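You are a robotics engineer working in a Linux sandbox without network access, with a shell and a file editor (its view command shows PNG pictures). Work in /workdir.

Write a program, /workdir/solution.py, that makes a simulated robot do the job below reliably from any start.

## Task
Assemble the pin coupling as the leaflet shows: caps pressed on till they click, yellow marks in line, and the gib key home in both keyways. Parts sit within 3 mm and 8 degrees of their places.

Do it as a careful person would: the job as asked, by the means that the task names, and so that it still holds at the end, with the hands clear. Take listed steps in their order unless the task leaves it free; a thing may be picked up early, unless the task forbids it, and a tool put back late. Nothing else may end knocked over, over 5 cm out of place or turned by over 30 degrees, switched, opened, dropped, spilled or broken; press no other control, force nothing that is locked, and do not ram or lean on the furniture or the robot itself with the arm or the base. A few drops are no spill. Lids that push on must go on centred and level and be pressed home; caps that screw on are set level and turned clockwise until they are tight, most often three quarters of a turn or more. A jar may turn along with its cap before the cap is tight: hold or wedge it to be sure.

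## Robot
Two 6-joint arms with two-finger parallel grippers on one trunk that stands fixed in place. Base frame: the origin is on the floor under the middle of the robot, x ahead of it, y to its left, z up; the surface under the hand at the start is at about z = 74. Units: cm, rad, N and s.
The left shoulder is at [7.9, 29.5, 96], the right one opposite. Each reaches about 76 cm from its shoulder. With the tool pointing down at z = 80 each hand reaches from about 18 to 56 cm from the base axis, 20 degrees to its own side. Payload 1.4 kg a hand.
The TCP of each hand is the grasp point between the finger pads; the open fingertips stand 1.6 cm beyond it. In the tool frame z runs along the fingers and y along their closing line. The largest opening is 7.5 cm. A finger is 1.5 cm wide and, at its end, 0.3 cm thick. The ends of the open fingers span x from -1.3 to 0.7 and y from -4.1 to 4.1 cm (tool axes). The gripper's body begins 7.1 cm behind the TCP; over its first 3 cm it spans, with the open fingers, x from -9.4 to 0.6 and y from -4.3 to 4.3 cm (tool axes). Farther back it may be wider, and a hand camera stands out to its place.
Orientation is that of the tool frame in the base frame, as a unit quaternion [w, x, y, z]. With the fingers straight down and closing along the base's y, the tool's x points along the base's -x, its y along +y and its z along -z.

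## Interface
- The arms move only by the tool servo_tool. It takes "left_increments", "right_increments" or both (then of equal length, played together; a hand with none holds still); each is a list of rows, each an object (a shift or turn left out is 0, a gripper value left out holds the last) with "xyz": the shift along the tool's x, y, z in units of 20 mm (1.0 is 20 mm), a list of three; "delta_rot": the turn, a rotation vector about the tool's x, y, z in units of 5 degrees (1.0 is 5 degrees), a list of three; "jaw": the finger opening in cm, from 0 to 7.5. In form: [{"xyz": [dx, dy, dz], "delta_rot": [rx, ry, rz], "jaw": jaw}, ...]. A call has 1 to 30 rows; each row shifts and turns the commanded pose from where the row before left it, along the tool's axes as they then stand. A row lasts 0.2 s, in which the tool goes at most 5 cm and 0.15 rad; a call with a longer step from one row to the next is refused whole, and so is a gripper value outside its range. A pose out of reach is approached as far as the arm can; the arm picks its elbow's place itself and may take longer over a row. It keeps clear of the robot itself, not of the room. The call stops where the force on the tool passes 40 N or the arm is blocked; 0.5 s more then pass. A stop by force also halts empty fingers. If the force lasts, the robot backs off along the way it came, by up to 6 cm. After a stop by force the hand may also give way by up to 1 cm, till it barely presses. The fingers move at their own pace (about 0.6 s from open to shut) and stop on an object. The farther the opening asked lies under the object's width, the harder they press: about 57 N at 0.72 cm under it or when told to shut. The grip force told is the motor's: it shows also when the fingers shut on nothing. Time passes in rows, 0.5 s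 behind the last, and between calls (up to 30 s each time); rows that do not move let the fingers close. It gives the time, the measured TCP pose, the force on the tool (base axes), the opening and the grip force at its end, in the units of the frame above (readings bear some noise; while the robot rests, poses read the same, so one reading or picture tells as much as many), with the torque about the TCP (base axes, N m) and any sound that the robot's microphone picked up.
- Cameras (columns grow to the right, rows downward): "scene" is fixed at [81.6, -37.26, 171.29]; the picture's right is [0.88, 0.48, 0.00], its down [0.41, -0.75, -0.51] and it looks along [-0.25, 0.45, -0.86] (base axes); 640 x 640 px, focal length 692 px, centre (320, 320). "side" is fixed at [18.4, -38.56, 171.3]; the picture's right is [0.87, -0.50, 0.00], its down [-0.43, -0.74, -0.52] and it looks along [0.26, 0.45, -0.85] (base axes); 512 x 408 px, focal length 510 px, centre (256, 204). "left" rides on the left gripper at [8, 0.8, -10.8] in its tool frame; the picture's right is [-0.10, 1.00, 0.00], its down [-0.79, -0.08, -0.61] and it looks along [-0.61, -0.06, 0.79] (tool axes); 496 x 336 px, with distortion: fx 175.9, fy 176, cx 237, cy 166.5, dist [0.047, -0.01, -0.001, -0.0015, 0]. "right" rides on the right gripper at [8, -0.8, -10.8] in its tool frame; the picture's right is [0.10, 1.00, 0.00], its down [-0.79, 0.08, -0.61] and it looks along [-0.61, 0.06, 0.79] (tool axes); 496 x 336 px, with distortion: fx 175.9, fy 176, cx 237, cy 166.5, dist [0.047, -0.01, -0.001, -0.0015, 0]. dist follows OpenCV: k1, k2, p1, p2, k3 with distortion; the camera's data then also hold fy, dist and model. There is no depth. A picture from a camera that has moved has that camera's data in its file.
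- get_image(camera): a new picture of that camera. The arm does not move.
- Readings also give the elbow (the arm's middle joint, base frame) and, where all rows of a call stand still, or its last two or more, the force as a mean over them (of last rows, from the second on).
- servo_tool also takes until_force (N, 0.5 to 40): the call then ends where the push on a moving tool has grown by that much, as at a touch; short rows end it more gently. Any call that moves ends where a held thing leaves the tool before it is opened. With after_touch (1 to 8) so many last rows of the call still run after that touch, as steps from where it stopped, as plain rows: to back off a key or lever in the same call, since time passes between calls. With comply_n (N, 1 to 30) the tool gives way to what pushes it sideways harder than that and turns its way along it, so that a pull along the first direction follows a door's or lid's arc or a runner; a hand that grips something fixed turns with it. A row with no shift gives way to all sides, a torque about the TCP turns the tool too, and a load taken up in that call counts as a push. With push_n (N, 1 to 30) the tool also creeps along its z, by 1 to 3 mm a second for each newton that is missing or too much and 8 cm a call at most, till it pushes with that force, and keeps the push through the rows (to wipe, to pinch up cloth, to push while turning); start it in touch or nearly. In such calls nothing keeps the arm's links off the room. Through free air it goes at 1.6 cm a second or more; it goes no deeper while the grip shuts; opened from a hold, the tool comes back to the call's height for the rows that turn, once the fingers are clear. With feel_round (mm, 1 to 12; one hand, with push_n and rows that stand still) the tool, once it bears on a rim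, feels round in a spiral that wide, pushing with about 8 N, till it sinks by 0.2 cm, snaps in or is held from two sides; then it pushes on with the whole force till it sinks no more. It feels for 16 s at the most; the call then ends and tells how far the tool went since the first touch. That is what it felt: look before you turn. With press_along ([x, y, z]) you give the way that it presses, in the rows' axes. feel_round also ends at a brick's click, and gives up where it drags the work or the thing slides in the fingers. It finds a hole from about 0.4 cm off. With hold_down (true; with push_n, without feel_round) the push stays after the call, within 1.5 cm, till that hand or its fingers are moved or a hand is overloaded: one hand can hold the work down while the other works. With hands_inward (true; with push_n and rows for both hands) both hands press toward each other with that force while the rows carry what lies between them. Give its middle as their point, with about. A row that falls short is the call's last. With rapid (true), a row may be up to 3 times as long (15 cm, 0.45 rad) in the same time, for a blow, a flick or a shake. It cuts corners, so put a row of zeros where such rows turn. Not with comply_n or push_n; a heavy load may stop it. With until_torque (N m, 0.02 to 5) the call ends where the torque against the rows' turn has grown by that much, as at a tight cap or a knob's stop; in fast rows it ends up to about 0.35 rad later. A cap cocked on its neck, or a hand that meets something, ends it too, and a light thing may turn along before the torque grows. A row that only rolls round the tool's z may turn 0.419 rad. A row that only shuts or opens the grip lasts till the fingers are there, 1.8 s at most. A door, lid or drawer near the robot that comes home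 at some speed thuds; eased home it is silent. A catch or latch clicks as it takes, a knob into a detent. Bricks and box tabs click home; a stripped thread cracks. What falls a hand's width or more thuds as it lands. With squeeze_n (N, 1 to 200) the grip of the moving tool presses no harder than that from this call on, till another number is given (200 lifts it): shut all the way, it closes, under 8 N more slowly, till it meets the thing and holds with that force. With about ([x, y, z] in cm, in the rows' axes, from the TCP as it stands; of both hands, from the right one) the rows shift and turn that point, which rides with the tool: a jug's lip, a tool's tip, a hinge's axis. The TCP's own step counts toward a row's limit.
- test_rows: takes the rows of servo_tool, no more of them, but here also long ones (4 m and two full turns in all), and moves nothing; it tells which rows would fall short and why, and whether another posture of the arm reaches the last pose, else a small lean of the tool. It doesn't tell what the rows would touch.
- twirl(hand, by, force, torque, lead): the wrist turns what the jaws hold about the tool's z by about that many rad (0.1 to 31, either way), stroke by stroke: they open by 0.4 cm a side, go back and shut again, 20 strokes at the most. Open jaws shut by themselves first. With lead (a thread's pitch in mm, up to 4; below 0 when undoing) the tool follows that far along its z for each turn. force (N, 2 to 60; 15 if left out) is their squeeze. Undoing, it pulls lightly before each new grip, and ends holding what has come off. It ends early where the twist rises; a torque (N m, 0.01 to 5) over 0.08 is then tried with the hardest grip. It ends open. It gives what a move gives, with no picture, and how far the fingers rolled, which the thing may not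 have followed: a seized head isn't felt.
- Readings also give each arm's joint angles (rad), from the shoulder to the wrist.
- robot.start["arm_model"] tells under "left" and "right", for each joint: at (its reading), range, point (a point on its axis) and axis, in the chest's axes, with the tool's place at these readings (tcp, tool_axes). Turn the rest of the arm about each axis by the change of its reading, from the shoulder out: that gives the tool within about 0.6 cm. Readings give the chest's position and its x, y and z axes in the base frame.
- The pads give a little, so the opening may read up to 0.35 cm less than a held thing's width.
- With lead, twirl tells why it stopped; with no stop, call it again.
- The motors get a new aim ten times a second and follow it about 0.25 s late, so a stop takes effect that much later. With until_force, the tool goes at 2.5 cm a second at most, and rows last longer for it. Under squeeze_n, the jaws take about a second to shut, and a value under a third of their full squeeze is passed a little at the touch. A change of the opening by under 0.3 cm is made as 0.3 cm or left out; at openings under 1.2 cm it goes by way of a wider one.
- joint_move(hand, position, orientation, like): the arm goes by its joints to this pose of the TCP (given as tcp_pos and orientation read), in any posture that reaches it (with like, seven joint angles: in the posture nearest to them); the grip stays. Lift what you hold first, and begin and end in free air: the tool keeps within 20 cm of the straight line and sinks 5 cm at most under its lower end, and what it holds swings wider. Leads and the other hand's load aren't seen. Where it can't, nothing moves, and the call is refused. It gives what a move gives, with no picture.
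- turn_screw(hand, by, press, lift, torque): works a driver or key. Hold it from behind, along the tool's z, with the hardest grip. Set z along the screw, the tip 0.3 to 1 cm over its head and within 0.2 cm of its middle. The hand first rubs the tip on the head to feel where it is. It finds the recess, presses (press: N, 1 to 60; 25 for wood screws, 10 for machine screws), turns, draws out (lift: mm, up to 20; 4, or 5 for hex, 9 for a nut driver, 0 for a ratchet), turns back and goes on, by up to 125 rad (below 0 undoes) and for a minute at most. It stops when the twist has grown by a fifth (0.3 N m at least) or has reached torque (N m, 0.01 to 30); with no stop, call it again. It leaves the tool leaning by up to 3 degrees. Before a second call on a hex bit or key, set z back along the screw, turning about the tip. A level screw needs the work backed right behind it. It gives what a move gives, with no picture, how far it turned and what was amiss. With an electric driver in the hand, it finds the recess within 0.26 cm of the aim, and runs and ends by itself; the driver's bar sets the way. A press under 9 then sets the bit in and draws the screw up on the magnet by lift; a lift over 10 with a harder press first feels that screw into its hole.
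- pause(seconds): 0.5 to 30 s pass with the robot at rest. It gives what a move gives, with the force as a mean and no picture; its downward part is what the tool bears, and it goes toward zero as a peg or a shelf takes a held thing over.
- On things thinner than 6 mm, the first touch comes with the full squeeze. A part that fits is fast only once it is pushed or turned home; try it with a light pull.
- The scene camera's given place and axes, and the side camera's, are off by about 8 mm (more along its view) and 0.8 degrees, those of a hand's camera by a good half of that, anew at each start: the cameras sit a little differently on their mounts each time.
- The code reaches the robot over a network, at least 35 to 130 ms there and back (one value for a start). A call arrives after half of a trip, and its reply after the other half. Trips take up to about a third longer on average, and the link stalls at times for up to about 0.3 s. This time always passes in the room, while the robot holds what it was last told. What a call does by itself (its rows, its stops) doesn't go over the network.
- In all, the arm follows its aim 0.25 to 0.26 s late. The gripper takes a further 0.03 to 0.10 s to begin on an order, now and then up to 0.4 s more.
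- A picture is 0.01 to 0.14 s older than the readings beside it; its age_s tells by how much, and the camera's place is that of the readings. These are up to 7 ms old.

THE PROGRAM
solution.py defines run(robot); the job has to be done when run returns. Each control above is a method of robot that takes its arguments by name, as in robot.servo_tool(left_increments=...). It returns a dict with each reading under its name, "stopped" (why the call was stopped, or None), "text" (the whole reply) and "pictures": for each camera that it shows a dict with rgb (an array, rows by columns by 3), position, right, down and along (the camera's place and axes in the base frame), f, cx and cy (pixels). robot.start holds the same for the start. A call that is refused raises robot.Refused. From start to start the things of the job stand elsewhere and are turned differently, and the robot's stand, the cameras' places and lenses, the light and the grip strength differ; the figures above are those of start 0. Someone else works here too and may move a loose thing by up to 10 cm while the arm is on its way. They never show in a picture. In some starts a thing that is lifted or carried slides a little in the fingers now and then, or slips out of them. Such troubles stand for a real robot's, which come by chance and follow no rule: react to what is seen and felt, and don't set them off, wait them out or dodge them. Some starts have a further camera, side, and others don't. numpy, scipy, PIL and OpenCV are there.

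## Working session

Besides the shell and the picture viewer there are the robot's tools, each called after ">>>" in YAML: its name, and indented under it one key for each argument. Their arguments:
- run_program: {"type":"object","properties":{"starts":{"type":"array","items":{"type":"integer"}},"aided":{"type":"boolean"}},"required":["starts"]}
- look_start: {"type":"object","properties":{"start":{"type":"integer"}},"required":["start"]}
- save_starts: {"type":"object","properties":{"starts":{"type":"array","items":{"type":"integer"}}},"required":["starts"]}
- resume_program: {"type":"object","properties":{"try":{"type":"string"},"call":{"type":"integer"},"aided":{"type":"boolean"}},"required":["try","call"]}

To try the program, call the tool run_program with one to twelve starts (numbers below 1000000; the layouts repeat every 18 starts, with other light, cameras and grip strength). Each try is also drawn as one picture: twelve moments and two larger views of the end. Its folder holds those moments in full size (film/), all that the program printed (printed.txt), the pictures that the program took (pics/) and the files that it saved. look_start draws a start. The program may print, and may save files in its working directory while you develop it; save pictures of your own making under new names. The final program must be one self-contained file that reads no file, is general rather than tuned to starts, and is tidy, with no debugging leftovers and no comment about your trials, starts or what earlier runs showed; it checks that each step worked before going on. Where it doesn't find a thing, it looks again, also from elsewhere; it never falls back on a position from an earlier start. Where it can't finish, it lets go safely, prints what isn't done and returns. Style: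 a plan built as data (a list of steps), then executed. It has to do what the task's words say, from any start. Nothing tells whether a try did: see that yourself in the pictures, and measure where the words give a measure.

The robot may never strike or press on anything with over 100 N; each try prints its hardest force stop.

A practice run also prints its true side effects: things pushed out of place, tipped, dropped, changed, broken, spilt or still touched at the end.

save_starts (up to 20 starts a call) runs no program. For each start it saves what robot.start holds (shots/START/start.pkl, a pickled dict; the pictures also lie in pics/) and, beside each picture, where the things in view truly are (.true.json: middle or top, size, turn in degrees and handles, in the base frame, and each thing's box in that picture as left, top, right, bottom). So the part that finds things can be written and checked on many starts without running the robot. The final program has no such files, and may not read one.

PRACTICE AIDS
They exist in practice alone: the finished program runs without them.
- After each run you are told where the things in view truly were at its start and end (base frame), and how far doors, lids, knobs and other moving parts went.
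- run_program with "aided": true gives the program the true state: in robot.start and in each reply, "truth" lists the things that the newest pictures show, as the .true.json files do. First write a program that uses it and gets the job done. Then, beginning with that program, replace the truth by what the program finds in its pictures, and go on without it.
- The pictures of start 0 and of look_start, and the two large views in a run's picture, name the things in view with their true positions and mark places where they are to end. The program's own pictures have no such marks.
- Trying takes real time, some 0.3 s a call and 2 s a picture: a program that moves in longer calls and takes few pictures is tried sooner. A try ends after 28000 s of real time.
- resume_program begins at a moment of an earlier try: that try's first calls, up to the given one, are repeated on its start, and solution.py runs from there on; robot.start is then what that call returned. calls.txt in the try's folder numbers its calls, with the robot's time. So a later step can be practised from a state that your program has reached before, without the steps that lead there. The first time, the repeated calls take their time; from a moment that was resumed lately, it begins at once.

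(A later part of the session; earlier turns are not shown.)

```bash
cd /workdir && ls && wc -l p/*.py dev/*.py && cat build.py
```

```text
ana.py
build.py
dev
dimfit.py
off.py
p
pics
runs
shots
solution.py
src
start0
t1.py
t2.py
t3.py
t4.py
t5.py
t6.py
t7.py
t8.py
tools.py
v
   17 p/00_head.py
   88 p/10_geo.py
   72 p/20_kin.py
  183 p/30_shape.py
  161 p/40_parts.py
  228 p/50_view.py
  191 p/60_belief.py
   83 p/70_scene.py
  168 p/72_search.py
  107 p/74_room.py
   77 p/80_motion.py
   22 dev/rec.py
   24 dev/survey.py
 1421 total
import sys,glob
def source(dev=()):
    s=''.join(open(f).read() for f in sorted(glob.glob('/workdir/p/*.py')))
    return s+''.join('\n\n'+open(f'/workdir/dev/{d}.py').read() for d in dev)
if __name__=='__main__':
    s=source(sys.argv[1:]); compile(s,'solution.py','exec'); open('/workdir/solution.py','w').write(s); print(s.count('\n'),'lines')
```

```bash
cd /workdir && cat p/00_head.py p/10_geo.py p/20_kin.py p/30_shape.py
```

```text
"""Assembles the pin coupling in the leaflet's order.

One Kalman filter holds the poses of all things and cameras and the arms' own errors. It is fed by
fitting the things' outlines to the pictures. Each part is gripped, lined up over its seat by sight,
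pushed home and looked at again before the next step. Lengths are in cm, angles in rad.
"""
import math
from dataclasses import dataclass
from functools import cached_property, lru_cache

import cv2
import numpy as np
from scipy.linalg import block_diag
from scipy.spatial import ConvexHull
from scipy.spatial.distance import cdist
from scipy.spatial.transform import Rotation

rad, deg = math.radians, math.degrees
norm = np.linalg.norm
X, Y, Z = np.eye(3)


# ---------------------------------------------------------------- poses (4 x 4, cm)

def turn(v):
    return cv2.Rodrigues(np.array(v, float))[0]


def turn_of(R):
    return Rotation.from_matrix(R).as_rotvec()


def pose(p=(0, 0, 0), R=None):
    T = np.eye(4)
    T[:3, 3] = p
    if R is not None:
        T[:3, :3] = R
    return T


def inv(T):
    return pose(-T[:3, :3].T @ T[:3, 3], T[:3, :3].T)


def carry(T, points):
    return np.asarray(points, float) @ T[:3, :3].T + T[:3, 3]


def twist(d):
    """The small motion with the shift d[:3] and the rotation vector d[3:]."""
    return pose(d[:3], turn(d[3:]))


def twist_of(T):
    return np.r_[T[:3, 3], turn_of(T[:3, :3])]


def shifted(T, by):
    return pose(T[:3, 3] + by, T[:3, :3])


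def unit(v):
    return v / np.maximum(norm(v, axis=-1, keepdims=True), 1e-9)


def wrap(a):
    return (a + math.pi) % (2 * math.pi) - math.pi


def adjoint(T):
    """Takes a twist in the frame T to the same twist in T's parent frame."""
    A = np.zeros((6, 6))
    A[:3, :3] = A[3:, 3:] = T[:3, :3]
    A[:3, 3:] = np.cross(T[:3, 3], T[:3, :3].T).T
    return A


def ramp(x, low, high):
    return np.clip((x - low) / (high - low), 0, 1)


def angle_between(a, b):
    return math.atan2(norm(np.cross(a, b)), a @ b)


def azimuth(v):
    return math.atan2(v[1], v[0])


def spread_of(*sigmas):
    """A covariance of twists, from three deviations in cm and three in degrees."""
    return np.diag(np.r_[sigmas[:3], np.radians(sigmas[3:])] ** 2)


def spread_in(T, spread):
    """The covariance of a twist in the frame T, as one in T's parent frame."""
    return adjoint(T) @ spread @ adjoint(T).T


@lru_cache(maxsize=300)
def disc(radius, step):
    """The points of a square grid that lie in a circle."""
    g = np.arange(-int(radius / step), int(radius / step) + 1) * step
    points = np.stack(np.meshgrid(g, g), -1).reshape(-1, 2)
    return points[norm(points, axis=1) <= radius + 1e-9]


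# ---------------------------------------------------------------- the arms' geometry

SIDES = {"left": 1, "right": -1}
LINKS = (((6, 0, 96), Z, 0), ((2, 0, 0), Y, 0), ((0, 0, 26.4), Y, -math.pi / 2),
         ((24.5, 0, 6), Y, -math.pi / 2), ((0, 0, -7.4), X, 0), ((0, 0, 0), Z, 0))
UPPER_ARM, FOREARM, FOREARM_BEND = 26.4, math.hypot(24.5, 6), math.atan2(6, 24.5)
WRIST_TO_TCP = np.array([4.4, 0, 16.63])
LOW = np.array([-2.58, -1.53, 0.30, -1.53, -1.53, -2.05])
HIGH = np.array([2.58, 2.05, 3.05, 1.53, 1.53, 2.05])
DOWN = np.diag([-1.0, 1.0, -1.0])


def root_of(side):
    return np.array([6.0, 30.0 * side, 96.0])


def chain(side, q):
    """The tool's pose at the joint angles q, and each joint's place and axis."""
    p, R, places, axes = 30.0 * side * Y, np.eye(3), [], []
    for (link, axis, zero), angle in zip(LINKS, q):
        p = p + R @ link
        R = R @ turn(axis * (angle + zero))
        places.append(p)
        axes.append(R @ axis)
    return pose(p + R @ DOWN @ WRIST_TO_TCP, R @ DOWN), np.array(places), np.array(axes)


def angles_of(side, T):
    """The joint angles for a tool pose. Beyond the arm's length the elbow comes out under its limit."""
    wrist = T[:3, 3] - T[:3, :3] @ WRIST_TO_TCP - root_of(side)
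    swing = azimuth(wrist)
    M = turn(-swing * Z) @ T[:3, :3] @ DOWN
    pitch = math.atan2(M[0, 2], M[2, 2])
    u, v = math.hypot(*wrist[:2]) - 2 + 7.4 * math.sin(pitch), wrist[2] + 7.4 * math.cos(pitch)
    c = (u * u + v * v - UPPER_ARM ** 2 - FOREARM ** 2) / (2 * UPPER_ARM * FOREARM)
    bend = math.acos(max(c, -1)) if c <= 1 else -1.0
    shoulder = math.atan2(u, v) - math.atan2(FOREARM * math.sin(bend), UPPER_ARM + FOREARM * math.cos(bend))
    elbow = bend + FOREARM_BEND
    return np.array([swing, shoulder, elbow, pitch - shoulder - elbow + math.pi,
                     -math.asin(np.clip(M[1, 2], -1, 1)), math.atan2(M[1, 0], M[1, 1])])


def leeway(q):
    """How far the joints are from their limits."""
    return min((q - LOW).min(), (HIGH - q).min())


def attitude(heading, tilt):
    """The fingers point down and, by tilt, toward the heading; they close on a level line across it."""
    return turn(heading * Z) @ turn(-tilt * Y) @ DOWN


def tilt_of(T):
    return math.atan2(-T[2, 0], -T[2, 2])


def sag_rates(places, axes, tool):
    """The weight's torque on joints 2 to 5, each as a share of its usual size."""
    masses = np.array([1.2, 1.0, 0.45, 0.4, 0.7])
    centres = np.array([places[1:3].mean(0), places[2:4].mean(0), places[3:5].mean(0),
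                        places[4], carry(tool, (-4.4, 0, -9.6))])
    torques = [0.098 * masses[j - 1:] @ np.cross(centres[j - 1:] - places[j], -Z) @ axes[j] for j in range(1, 5)]
    return np.array(torques) / (8, 5, 1, 1)


def mount_of(side):
    """The hand camera's nominal pose in the tool frame."""
    along = unit(np.array([-0.609, -0.060 * side, 0.791]))
    right = unit(np.cross(along, Z))
    return pose((8, 0.8 * side, -10.8), np.c_[right, np.cross(along, right), along])


# ---------------------------------------------------------------- shapes

class Drum:
    """An upright cylinder, less its holes."""

    def __init__(self, r, z0, z1, at=(0, 0), holes=()):
        self.r, self.z0, self.z1, self.at, self.holes = r, z0, z1, np.array(at, float), holes
        a = np.linspace(0, 2 * math.pi, 24, endpoint=False)
        ring = self.at + r * np.c_[np.cos(a), np.sin(a)]
        self.corners = np.vstack([np.c_[ring, np.full(len(a), z)] for z in (z0, z1)])

    def span(self, o, d, grow):
        """Where the rays from o along d enter and leave."""
        x, y, (dx, dy, dz) = o[:, 0] - self.at[0], o[:, 1] - self.at[1], d.T + 1e-11
        a, b = dx * dx + dy * dy, x * dx + y * dy
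        square = b * b - a * (x * x + y * y - (self.r + grow) ** 2)
        root = np.sqrt(np.maximum(square, 0))
        u, v = (self.z0 - grow - o[:, 2]) / dz, (self.z1 + grow - o[:, 2]) / dz
        near = np.maximum((-b - root) / a, np.minimum(u, v))
        far = np.minimum((-b + root) / a, np.maximum(u, v))
        return near, np.where(square > 0, far, near - 1)

    def distance(self, p):
        side = norm(p[:, :2] - self.at, axis=1) - self.r
        ends = np.maximum(self.z0 - p[:, 2], p[:, 2] - self.z1)
        return np.where((side > 0) & (ends > 0), np.hypot(side, ends), np.maximum(side, ends))


class Hull:
    """The convex hull of some corners."""

    holes = ()

    def __init__(self, corners):
        self.corners = np.array(corners, float)
        self.planes = np.unique(ConvexHull(self.corners).equations.round(6), axis=0)

    def span(self, o, d, grow):
        rate = self.planes[:, :3] @ d.T + 1e-11
        t = (grow - self.planes[:, 3:] - self.planes[:, :3] @ o.T) / rate
        return np.where(rate < 0, t, -1e9).max(0), np.where(rate > 0, t, 1e9).min(0)

    def distance(self, p):
        return (self.planes[:, :3] @ p.T + self.planes[:, 3:]).max(0)


def block(xs, ys, zs):
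    return Hull([(x, y, z) for x in xs for y in ys for z in zs])


def points_along(a, b, step):
    """Points about a step apart on a line, each with the line's direction."""
    length = math.dist(a, b)
    n = max(1, int(length / step))
    return np.concatenate([a, (b - a) / length]) + np.outer((np.arange(n) + 0.5) / n, np.concatenate([b - a, (0, 0, 0)]))


def skin_of(solid, step):
    """Points about a step apart all over a solid, its corners among them."""
    points = [solid.corners]
    for a, b, c in solid.corners[ConvexHull(solid.corners).simplices]:
        n = int(max(norm(b - a), norm(c - a), norm(c - b)) / step) + 1
        u, v = np.triu_indices(n + 1)
        points.append(a + np.outer(u, b - a) / n + np.outer(n - v, c - a) / n)
    points = np.vstack(points)
    return points[np.unique(np.round(points / step), axis=0, return_index=True)[1]]


class Shape:
    """Solids that hide what is behind them, and the edges that they show in a picture."""

    def __init__(self, *solids, slack=-0.04):
        self.solids, self.slack = list(solids), slack
        self.rims, self.walls, self.lines = [], [], []

    def drum(self, r, z0, z1, bevel=(0, 0), at=(0, 0), holes=(), notch=0):
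        """Adds a cylinder. bevel gives the chamfers of its two rims, notch the half width of a gap toward +y."""
        self.solids.append(Drum(r, z0, z1, at, holes))
        self.walls.append((r, z0 + bevel[0], z1 - bevel[1], at, notch))
        self.rims += [(r, z1, at, 1, 1, bevel[1], notch), (r, z0, at, 1, -1, bevel[0], notch)]
        return self

    def mouth(self, r, z, at=(0, 0), up=1, bevel=0.05, notch=0):
        self.rims.append((r, z, at, -1, up, bevel, notch))
        return self

    def path(self, *points):
        self.lines += [(np.array(a, float), np.array(b, float)) for a, b in zip(points, points[1:])]
        return self

    def box(self, xs, ys, zs):
        self.solids.append(block(xs, ys, zs))
        outline = [(xs[i], ys[j]) for i, j in ((0, 0), (1, 0), (1, 1), (0, 1), (0, 0))]
        for z in zs:
            self.path(*[(x, y, z) for x, y in outline])
        for x, y in outline[1:]:
            self.path((x, y, zs[0]), (x, y, zs[1]))
        return self

    @cached_property
    def corners(self):
        return np.vstack([solid.corners for solid in self.solids])

    @cached_property
    def middle(self):
        return (self.corners.min(0) + self.corners.max(0)) / 2

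    @cached_property
    def radius(self):
        return norm(self.corners - self.middle, axis=1).max()

    @cached_property
    def skin(self):
        return np.vstack([skin_of(solid, 0.5) for solid in self.solids])

    @cached_property
    def core(self):
        """Points well inside it."""
        low, high = self.corners.min(0), self.corners.max(0)
        points = np.random.default_rng(0).uniform(low, high, (4000, 3))
        inside = self.distance(points) < -min(0.25, (high - low).min() / 4)
        for hole in [hole for solid in self.solids for hole in solid.holes]:
            inside &= hole.distance(points) > 0.1
        return points[inside][:150]

    def distance(self, p):
        return np.min([solid.distance(p) for solid in self.solids], axis=0)

    def may_hide(self, T, eye, point, radius):
        way, off = eye - point, carry(T, self.middle) - point
        return norm(off - np.clip(off @ way / (way @ way), 0, 1) * way) < self.radius + radius

    def hides(self, points, eye, grow=-0.04):
        """Which of the points the shape hides from the eye."""
        reach, hidden = norm(eye - points, axis=1), np.zeros(len(points), bool)
        way = (eye - points) / reach[:, None]
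        for solid in self.solids:
            near, far = solid.span(points, way, grow)
            near, far = np.maximum(near, 0.03), np.minimum(far, reach)
            if solid.holes and (far > near).any():
                spans = [hole.span(points, way, 0.05 + max(grow, 0)) for hole in solid.holes]
                for a, b in spans + spans[::-1]:
                    near = np.where((a <= near) & (b > near), b, near)
            hidden |= far > near
        return hidden

    @lru_cache(maxsize=500)
    def samples(self, step):
        """Points along the rims, with their radial directions and their rims' data, and points along the lines."""
        rims, lines = [np.zeros((0, 9))], [np.zeros((0, 6))]
        for r, z, at, out, up, bevel, notch in self.rims:
            n = max(10, int(2 * math.pi * r / step))
            a = (np.arange(n) + 0.5) * 2 * math.pi / n
            radial = np.c_[np.cos(a), np.sin(a), np.zeros(n)]
            p = np.r_[at, z] + r * radial
            rims.append(np.c_[p, radial, np.tile((out, up, bevel), (n, 1))][(abs(p[:, 0]) >= notch) | (p[:, 1] < 0)])
        for a, b in self.lines:
            lines.append(points_along(a, b, step))
        return np.vstack(rims), np.vstack(lines)

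    def edges(self, eye, step):
        """Points on the edges that the eye sees, their tangents, and their weights: creases count less."""
        rims, lines = self.samples(1.25 ** round(math.log(step, 1.25)))
        p, radial, (out, up, bevel) = rims[:, :3], rims[:, 3:6], rims[:, 6:].T
        flat, side = up * (eye[2] - p[:, 2]), out * ((eye - p) * radial).sum(1)
        crease, keep = (flat > 0) & (side > 0), (flat > 0) | (side > 0)
        share = np.where(crease, 0.5, (flat > 0) != (flat + side > 0))
        shown = p - (bevel * share * out)[:, None] * radial - np.outer(bevel * (1 - share) * up, Z)
        lines = [lines]
        for r, z0, z1, at, notch in self.walls:
            v = eye[:2] - at
            for sign in (1, -1) if norm(v) > 1.2 * r else ():
                a = azimuth(v) + sign * math.acos(r / norm(v))
                x, y = at[0] + r * math.cos(a), at[1] + r * math.sin(a)
                if abs(x) >= notch or y < 0:
                    lines.append(points_along(np.array([x, y, z0]), np.array([x, y, z1]), step))
        lines = np.vstack(lines)
        seen = ~self.hides(np.vstack([p[keep], lines[:, :3]]), eye)
        tangents = np.vstack([radial[keep][:, [1, 0, 2]] * (-1, 1, 1), lines[:, 3:]])
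        weights = np.concatenate([1 - 0.5 * crease[keep], np.ones(len(lines))])
        return np.vstack([shown[keep], lines[:, :3]])[seen], tangents[seen], weights[seen]
```

```bash
cd /workdir && cat p/40_parts.py p/50_view.py
```

```text
# ---------------------------------------------------------------- the things of the job
# Each has z along its axis and its origin under its foot. Marks lie toward +x, keyways toward +y.

TABLE = 74.0
PLATE_TOP, FLANGE_TOP, HUB_TOP = 0.8, 5.2, 3.4
PIN_PLACES = [(3.4 * math.cos(a), 3.4 * math.sin(a)) for a in np.radians([45, 135, 225, 315])]
RACK_PITCH = (-7.2, -2.4, 2.4, 7.2)


def marked(shape, start, z):
    return shape.path((4.8, 0.3, z), (start, 0.3, z), (start, -0.3, z), (4.8, -0.3, z))


def lower_half():
    holes = [Drum(0.53, FLANGE_TOP - 1.6, 9, at) for at in PIN_PLACES] + [Drum(1.03, FLANGE_TOP - 1, 9)]
    shape = Shape(Drum(3, PLATE_TOP, FLANGE_TOP - 1)).box((-6, 6), (-6, 6), (0, PLATE_TOP))
    shape.drum(4.9, FLANGE_TOP - 1.8, FLANGE_TOP, (0, 0.03), holes=holes).mouth(1.0, FLANGE_TOP, bevel=0.06)
    for at in PIN_PLACES:
        shape.mouth(0.5, FLANGE_TOP, at, bevel=0.06)
        shape.solids.append(Drum(0.7, PLATE_TOP, PLATE_TOP + 0.5, 4.8 * np.sign(at)))
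    return marked(shape, 3.52, FLANGE_TOP)


def upper_half():
    shape = Shape().drum(4.9, 0, 1.4, (0.05, 0.05), holes=[Drum(1.15, -1, 3, at) for at in PIN_PLACES])
    shape.drum(1.9, 1.4, HUB_TOP, (0, 0.05), holes=[Drum(1.02, 1, 4), block((-0.33, 0.33), (0, 1.36), (1, 4))])
    for at in PIN_PLACES:
        shape.mouth(1.15, 1.4, at).mouth(1.15, 0, at, up=-1)
    shape.mouth(1.02, HUB_TOP, notch=0.36)
    shape.path((0.34, 1.02, HUB_TOP), (0.34, 1.36, HUB_TOP), (-0.34, 1.36, HUB_TOP), (-0.34, 1.02, HUB_TOP))
    return marked(shape, 3.0, 1.4)


def shaft():
    shape = Shape().drum(1.0, 0, 6.2, (0.08, 0.08), holes=[block((-0.33, 0.33), (0.68, 2), (-1, 7))], notch=0.33)
    return shape.path((0.33, 0.94, 0), (0.33, 0.94, 6.2), (0.33, 0.68, 6.2),
                      (-0.33, 0.68, 6.2), (-0.33, 0.94, 6.2), (-0.33, 0.94, 0))


def gib_key():
    shape = Shape(block((-0.3, 0.3), (-0.3, 0.3), (0, 2.6)), block((-0.3, 0.3), (-0.3, 1.1), (2.5, 3.9)))
    profile = [(-0.3, 0), (0.3, 0), (0.3, 2.5), (1.1, 2.5), (1.1, 3.9), (-0.3, 3.9), (-0.3, 0)]
    for x in (-0.3, 0.3):
        shape.path(*[(x, y, z) for y, z in profile])
    for y, z in profile[1:]:
        shape.path((-0.3, y, z), (0.3, y, z))
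    return shape


def pin():
    shape = Shape().drum(0.5, 0, 1.4, (0.1, 0)).drum(0.8, 1.4, 1.8, (0.03, 0.04))
    return shape.drum(0.5, 1.8, 3.8, (0, 0.1)).drum(0.35, 3.8, 4.5, (0, 0.1))


def centring_piece():
    return Shape().drum(1.0, 0, 0.6, (0.1, 0)).drum(1.6, 0.6, 1.6, (0.05, 0.05)).drum(1.0, 1.6, 2.2, (0, 0.1))


def ring(height):
    shape = Shape().drum(1.1, 0, height, (0.04, 0.04), holes=[Drum(0.53, -1, 3)])
    return shape.mouth(0.53, height).mouth(0.53, 0, up=-1)


def rack(length, width, height, holes=(), pegs=()):
    shape = Shape().box((-length / 2, length / 2), (-width / 2, width / 2), (0, height))
    for x, r in holes:
        shape.mouth(r, height, (x, 0), bevel=0)
    shape.solids += [Drum(0.78, height, 2.0, (x, 0)) for x in pegs]
    return shape


def leaflet():
    panel = [(0, -21.2, 0), (0, 21.2, 0), (15.5, 21.2, 26.1), (15.5, -21.2, 26.1)]
    return Shape(Hull(panel + [(19.3, -21.2, 0), (19.3, 21.2, 0)])).path(*panel, panel[0])


@dataclass(eq=False)
class Kind:
    name: str
    shape: Shape
    colour: str
    count: int = 1
    rests: tuple = (0,)      # the tilts, in degrees, at which it can rest on a table
    keyed: bool = False      # its turn about its own axis matters
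    two_way: bool = False    # either end may be up
    mark: tuple = None       # where its yellow mark is
    sockets: tuple = ()      # (x, z, the name of what stands there)
    width: float = 0         # between the fingers; 0 for what is never moved
    pinch: tuple = None      # the point between the pads
    tips: float = 0          # how high above its foot the fingertips end
    squeeze: float = 200


BASE = Kind("lower half", lower_half(), "grey", keyed=True, mark=(4.2, 0, FLANGE_TOP))
LEAFLET = Kind("leaflet", leaflet(), "grey", keyed=True)
PIN_RACK = Kind("pin rack", rack(19.0, 4.6, 2.0, [(x, 0.54) for x in RACK_PITCH]), "tan", keyed=True,
                sockets=tuple((x, 0.6, "pin") for x in RACK_PITCH))
WASHER_RACK = Kind("washer rack", rack(18.8, 4.4, 1.17, pegs=RACK_PITCH), "tan", keyed=True,
                   sockets=tuple((x, 2.0, "washer") for x in RACK_PITCH))
KEY_RACK = Kind("key rack", rack(19.0, 5.0, 2.0, [(-6.4, 1.04), (0, 1.04), (6.4, 0.46)]), "tan", keyed=True,
                sockets=((6.4, 0.6, "gib key"),))
CENTRING = Kind("centring piece", centring_piece(), "tan", rests=(0, 43, 90), two_way=True,
                width=3.2, pinch=(0, 0, 1.25), tips=0.8)
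PIN = Kind("pin", pin(), "grey", 4, rests=(0, 100, 78), width=1.0, pinch=(0, 0, 2.8), tips=2.15)
WASHER = Kind("washer", ring(0.4), "tan", 4, two_way=True, width=2.2, pinch=(0, 0, 0.2), tips=-0.25)
BUFFER = Kind("buffer", ring(1.6), "dark", 4, rests=(0, 90), two_way=True,
              width=2.2, pinch=(0, 0, 0.95), tips=0.4, squeeze=20)
CAP = Kind("cap", Shape().drum(0.8, 0, 1.0, (0.03, 0.06)), "red", 4, rests=(0, 90),
           width=1.6, pinch=(0, 0, 0.6), tips=0.2, squeeze=30)
UPPER = Kind("upper half", upper_half(), "grey", keyed=True, mark=(3.9, 0, 1.4),
             width=3.8, pinch=(0, 0, 2.4), tips=1.75)
SHAFT = Kind("shaft", shaft(), "grey", rests=(0, 90), keyed=True, two_way=True,
             width=2.0, pinch=(0, 0, 4.6), tips=3.9)
KEY = Kind("gib key", gib_key(), "dark", rests=(90, -90), keyed=True, width=0.6, pinch=(0, 0.75, 3.3), tips=2.8)
FIXTURES = (BASE, PIN_RACK, WASHER_RACK, KEY_RACK)
PARTS = (UPPER, SHAFT, CENTRING, PIN, BUFFER, CAP, WASHER, KEY)


# ---------------------------------------------------------------- the gripper, in the tool frame

PAD_NEAR, PAD_FAR, PAD_END, PAD_FLARE = 0.25, -0.85, 1.6, 0.92
FINGER = ((PAD_END, -0.03, 0.28), (-1.11, 0.1, 0.77), (-4.9, 0.28, 2.35), (-7.1, 0.28, 2.35))  # z, inner y, outer y
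HAND_BODY = (block((-9.4, 0.6), (-4.3, 4.3), (-10.8, -6.6)), block((-8.2, -0.6), (-3.8, 3.8), (-21, -10.8)))
HAND_CAMERA = (block((-1, 8), (-1.4, 1.4), (-12.6, -11.2)),
               Hull([(x, y, z) for y in (-2.4, 2.4) for x, z in ((8.4, -10.2), (10, -12), (8.4, -13.4), (6.8, -11.6))]))


def pad_far_edge(z):
    return PAD_FAR - PAD_FLARE * (PAD_END - z)


def finger_solids(sign, width):
    def section(z, inner, outer):
        return [(x, sign * (width / 2 + y), z) for x in (PAD_NEAR, pad_far_edge(z)) for y in (inner, outer)]
    return [Hull(section(*a) + section(*b)) for a, b in zip(FINGER, FINGER[1:])]


@lru_cache(maxsize=200)
def gripper(width):
    """Fingers and body at an opening, with the finger edges that the hand's own camera sees."""
    shape = Shape(*finger_solids(1, width), *finger_solids(-1, width), *HAND_BODY, slack=0.05)
    for sign in (1, -1):
        shape.path(*[(PAD_NEAR, sign * (width / 2 + y), z) for z, y in [(PAD_END, 0.05)] + [(f[0], f[2]) for f in FINGER[:3]]])
        shape.path(*[(pad_far_edge(z), sign * (width / 2 + y), z) for z, y, _ in FINGER[:2]])
    return shape


@lru_cache(maxsize=1)
def hand_skin():
    """Points on the shut hand: each with the side that it moves to on opening and the room that it needs."""
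    rows = []
    for sign in (1, -1):
        for solid, step in zip(finger_solids(sign, 0), (0.3, 0.6, 0.9)):
            p = skin_of(solid, step)
            rows.append(np.c_[p, np.full(len(p), sign), 0.12 + 0.06 * (PAD_END - p[:, 2])])
    for solid, step in zip(HAND_BODY + HAND_CAMERA, (1.0, 2.0, 0.8, 0.8)):
        p = skin_of(solid, step)
        rows.append(np.c_[p, np.zeros(len(p)), np.full(len(p), 0.7)])
    return np.vstack(rows)


# ---------------------------------------------------------------- pictures

EDGE_NOISE = 0.35   # pixels
SIZE_NOISE = 0.15   # pixels by which a whole outline may look too large or too small


@dataclass
class Outline:
    points: np.ndarray    # in the shape's frame
    uv: np.ndarray
    normals: np.ndarray
    weights: np.ndarray
    share: float          # how much of it is in view

    def thinned(self, most):
        some = np.linspace(0, len(self.uv) - 1, min(most, len(self.uv))).astype(int)
        return Outline(self.points[some], self.uv[some], self.normals[some], self.weights[some], self.share)


@dataclass
class Fit:
    T: np.ndarray
    seen: np.ndarray      # the pose that suits the picture best, though it may be off along the line of sight
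    H: np.ndarray         # what the picture tells of a twist from the expected pose: H twist = g
    g: np.ndarray
    rate: float           # how well the edges agree
    surprise: float       # the squared distance from the expected pose, in deviations


class View:
    """One picture and the frame of its camera."""

    def __init__(self, picture, frame):
        self.rgb, self.frame = picture["rgb"].astype(np.float32), frame
        self.size = np.array(self.rgb.shape[1::-1])
        self.f = np.array([picture["f"], picture.get("fy", picture["f"])])
        self.c = np.array([picture["cx"], picture["cy"]]) - 0.5
        self.dist = np.array(picture.get("dist", np.zeros(5)), float)
        self.table_colour, self.fields, self.robot = None, {}, []

    @property
    def eye(self):
        return self.frame.T[:3, 3]

    def robot_shapes(self):
        return [(shape, self.frame.T @ at) for shape, at in self.robot]

    def depth(self, points):
        return (points - self.eye) @ self.frame.T[:3, 2]

    def pixels(self, points):
        """Where points of the base frame show; those behind or far beside the camera go outside the picture."""
        q = (points - self.eye) @ self.frame.T[:3, :3]
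        depth = np.maximum(np.maximum(q[..., 2], 1e-6), np.hypot(q[..., 0], q[..., 1]) / 2.2)
        x, y = q[..., 0] / depth, q[..., 1] / depth
        r2 = x * x + y * y
        k1, k2, p1, p2, k3 = self.dist
        g = 1 + r2 * (k1 + r2 * (k2 + r2 * k3))
        return np.stack([x * g + 2 * p1 * x * y + p2 * (r2 + 2 * x * x),
                         y * g + 2 * p2 * x * y + p1 * (r2 + 2 * y * y)], -1) * self.f + self.c

    def on_plane(self, uv, z):
        K = np.array([[self.f[0], 0, self.c[0]], [0, self.f[1], self.c[1]], [0, 0, 1]])
        flat = cv2.undistortPoints(np.array(uv, float).reshape(-1, 1, 2), K, self.dist).reshape(-1, 2)
        rays = np.c_[flat, np.ones(len(flat))] @ self.frame.T[:3, :3].T
        return self.eye + rays * ((z - self.eye[2]) / np.minimum(rays[:, 2], -1e-3))[:, None]

    def scale(self, point):
        """Pixels to a centimetre at that point."""
        return self.f[0] / max(self.depth(point), 0.7 * norm(point - self.eye), 1.0)

    def shows(self, uv, margin=2):
        u, v = uv[..., 0], uv[..., 1]
        return (u >= margin) & (v >= margin) & (u < self.size[0] - margin - 1) & (v < self.size[1] - margin - 1)

    @staticmethod
    def read(image, uv, how=cv2.INTER_LINEAR, border=cv2.BORDER_REPLICATE):
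        grid = np.asarray(uv, np.float32).reshape(-1, uv.shape[-2], 2)
        return cv2.remap(image, grid, None, how, borderMode=border).reshape(*uv.shape[:-1], *image.shape[2:])

    def paint(self, placed, grow=0):
        """The mask of some shapes at their poses, grown by some pixels."""
        mask = np.zeros(self.rgb.shape[:2], np.uint8)
        for shape, T in placed:
            for solid in shape.solids:
                corners = carry(T, solid.corners)
                if (self.depth(corners) > 0.3).sum() > 2:
                    uv = np.round(self.pixels(corners[self.depth(corners) > 0.3]) * 8).astype(np.int32)
                    cv2.fillConvexPoly(mask, cv2.convexHull(uv), 1, shift=3)
        return cv2.dilate(mask, cv2.getStructuringElement(cv2.MORPH_ELLIPSE, (2 * grow + 1,) * 2)) > 0

    def balance(self, covered, known):
        """Takes the table's colour as the measure of all others; known is what it was in the last picture."""
        uv = np.mgrid[4:self.size[0]:8, 4:self.size[1]:8].reshape(2, -1).T
        p = self.on_plane(uv, TABLE)
        uv = uv[(abs(p[:, 0] - 52) < 22) & (abs(p[:, 1]) < 52) & ~covered[uv[:, 1], uv[:, 0]]]
        self.table_colour = self.rgb.mean((0, 1)) if known is None else known
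        if len(uv) > 40:
            colours = self.read(cv2.blur(self.rgb, (5, 5)), uv) + 1
            blue = colours[:, 2] / colours[:, 0]
            found = np.median(colours[blue > 0.93 * np.percentile(blue, 85)], axis=0)
            if known is None or found[2] / found[0] > 0.93 * known[2] / known[0]:
                self.table_colour = found

    @cached_property
    def tones(self):
        """Brightness and two hue channels, in which shadows on the table hardly show."""
        r, g, b = np.moveaxis(self.rgb * (110 / self.table_colour), -1, 0)
        return np.dstack([(r + g + b) / 3, 0.8 * (2 * r - g - b), 0.8 * (g - b)]).astype(np.float32)

    @cached_property
    def colours(self):
        """For each colour's name, how surely each pixel has it; "any" is all that is not the table."""
        r, g, b = np.moveaxis(np.log(cv2.GaussianBlur(self.rgb, (0, 0), 0.8) * (110 / self.table_colour) + 8), -1, 0)
        shade, vivid = math.log(118) - (r + g + b) / 3, ramp(r - b, 0.42, 0.62)
        red = vivid * ramp(r - g - 0.6 * (r - b), 0.0, 0.12)
        dark = (1 - vivid) * ramp(shade, 0.55, 0.85)
        other = np.maximum(ramp(2 * r - g - b, 0.09, 0.19), ramp(shade, 0.9, 1.2))
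        maps = {"any": other, "red": red, "tan": vivid - red, "dark": dark * other,
                "grey": other * (1 - vivid) * ramp(shade, 1.2, 0.9)}
        return {name: m.astype(np.float32) for name, m in maps.items()}

    def field(self, blur):
        """Edge strength (0 to 1) times the cosine and sine of twice the edge normal's angle."""
        if blur not in self.fields:
            if blur:
                self.fields[blur] = cv2.GaussianBlur(self.field(0), (0, 0), blur) * math.sqrt(1 + 0.5 * blur ** 2)
            else:
                soft = cv2.GaussianBlur(self.tones, (0, 0), 0.7)
                gx, gy = (cv2.Sobel(soft, -1, i, 1 - i) / (8 * soft[..., :1] + 240) for i in (1, 0))
                a, b = (gx * gx - gy * gy).sum(2), 2 * (gx * gy).sum(2)
                power = (gx * gx + gy * gy).sum(2)
                self.fields[0] = np.dstack([a, b]) / (power + 0.017 ** 2 + 3 * np.median(power))[..., None]
        return self.fields[blur]

    def sees(self, points, blockers):
        seen = self.shows(self.pixels(points))
        for shape, T in blockers if seen.any() else ():
            back = inv(T)
            seen[seen] = ~shape.hides(carry(back, points[seen]), carry(back, self.eye), shape.slack)
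        return seen

    def before(self, shape, T, placed):
        """Those of the placed shapes that may stand in the way of a shape at T."""
        middle = carry(T, shape.middle)
        return [(other, where) for other, where in placed if other.may_hide(where, self.eye, middle, shape.radius + 0.5)]

    def outline(self, shape, T, blockers, spacing=1.5):
        step = max(spacing / self.scale(T[:3, 3]), 0.06)
        points, tangents, weights = shape.edges(carry(inv(T), self.eye), step)
        seen = self.sees(carry(T, points), blockers)
        uv, ahead = self.pixels(carry(T, [points[seen], points[seen] + 0.01 * tangents[seen]]))
        return Outline(points[seen], uv, unit(ahead - uv)[:, ::-1] * (-1, 1), weights[seen], seen.sum() / max(len(seen), 1))

    def agreement(self, line, uv=None, blur=0):
        """How well the picture's edges follow an outline: about 1 at best, 0 by chance."""
        uv, (x, y) = line.uv if uv is None else uv, line.normals.T
        field = self.read(self.field(blur), uv, border=cv2.BORDER_CONSTANT)
        each = field[..., 0] @ ((x * x - y * y) * line.weights) + field[..., 1] @ (2 * x * y * line.weights)
        return each / max(line.weights.sum(), 1.0)

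    def nearest_edges(self, line, reach):
        """The distance along each normal to the likeliest edge, and that edge's contrast."""
        s = np.arange(-reach - 1, reach + 1.01, 0.25)
        across = line.uv[:, None] + s[None, :, None] * line.normals[:, None]
        beside = (line.normals[:, ::-1] * (1, -1))[:, None]
        profile = self.read(self.tones, np.stack([across + k * beside for k in (-0.8, 0, 0.8)]), cv2.INTER_CUBIC).mean(0)
        g, s = norm(profile[:, 4:] - profile[:, :-4], axis=2), s[2:-2]
        peak = (g[:, 1:-1] >= g[:, :-2]) & (g[:, 1:-1] >= g[:, 2:])
        merit = peak * g[:, 1:-1] ** 0.4 * np.exp(-0.5 * (s[1:-1] / reach) ** 2)
        i, k = merit.argmax(1) + 1, np.arange(len(g))
        a, b, c = g[k, i - 1], g[k, i], g[k, i + 1]
        return s[i] + np.clip(0.125 * (a - c) / np.minimum(a - 2 * b + c, -1e-6), -0.25, 0.25), b * (merit.max(1) > 0)

    def flow(self, T, points):
        """How the pixels of points in the frame T move with a twist of that frame: points by 2 by 6."""
        uv = self.pixels(carry(T, points + 0.01 * np.eye(4, 3)[:, None]))
        shift = np.moveaxis(uv[:3] - uv[3], 0, -1) / 0.01
        return np.concatenate([shift, np.cross(points[:, None], shift)], -1)

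    def pull(self, T, line, reach):
        """The normal equations, in a twist of T, that draw an outline onto the picture's edges."""
        off, contrast = self.nearest_edges(line, reach)
        J = np.einsum("nk,nkj->nj", line.normals, self.flow(T, line.points))
        w = line.weights * np.minimum(contrast / 10, 1) ** 2 / (1 + (off / (0.4 * reach)) ** 2)
        w *= 2 / math.sqrt(len(w)) / EDGE_NOISE ** 2
        return J.T @ (J * w[:, None]), J.T @ (w * off)

    def sweep(self, T, line, spread):
        """The best place for an outline among those that spread allows, and its agreement there."""
        line, centre = line.thinned(70), line.points.mean(0)
        flow = self.flow(T, np.vstack([centre, line.points]))
        doubt = flow[0] @ spread @ flow[0].T + 0.2 * np.eye(2)
        reach = math.sqrt(np.linalg.eigvalsh(doubt)[1])
        blur = 1.0 if reach < 4 else 2.0
        offsets = disc(min(round(3.5 * reach), 40), blur)
        far = (offsets @ np.linalg.inv(doubt) * offsets).sum(1)
        twists, far = offsets[far < 12.5] @ np.linalg.solve(doubt, flow[0] @ spread), far[far < 12.5]
        moves = twists.astype(np.float32) @ flow[1:].reshape(-1, 6).T.astype(np.float32)
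        scores = self.agreement(line, line.uv.astype(np.float32) + moves.reshape(len(far), -1, 2), blur) - 0.01 * far
        return T @ twist(twists[scores.argmax()]), scores.max()

    def fit(self, shape, T, spread, blockers):
        """Fits a shape that is expected at T, with spread as the covariance in its frame."""
        line = self.outline(shape, T, blockers, 2.5)
        if len(line.uv) < 8:
            return None
        ray = line.points.mean(0) - carry(inv(T), self.eye)
        ray = np.r_[ray, 0, 0, 0] * SIZE_NOISE / max(norm(line.uv.std(0)), 1.0)
        blind = np.outer(ray, ray)
        expected, spread = spread, spread + blind + spread_of(*[0.01] * 3, *[0.1] * 3)
        now, prior = self.sweep(T, line, spread)[0], np.linalg.inv(spread)
        flow = self.flow(T, line.points)
        loose = np.einsum("nki,ij,nkj->n", flow, spread, flow).max() > 2.5 ** 2
        for reach in (4, 3, 2.5, 1.8, 1.2, 1.2) if loose else (2, 1.4, 1.2):
            line = self.outline(shape, now, blockers)
            if len(line.uv) < 8:
                return None
            H, g = self.pull(now, line, reach)
            gone = twist_of(inv(T) @ now)
            g = g + H @ gone
            best = np.linalg.solve(H + prior, g)
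            now = T @ twist(best)
        soften = np.linalg.inv(np.eye(6) + H @ blind)
        return Fit(T @ twist(expected @ prior @ best), now, soften @ H, soften @ g,
                   self.agreement(self.outline(shape, now, blockers)), best @ prior @ best)
```

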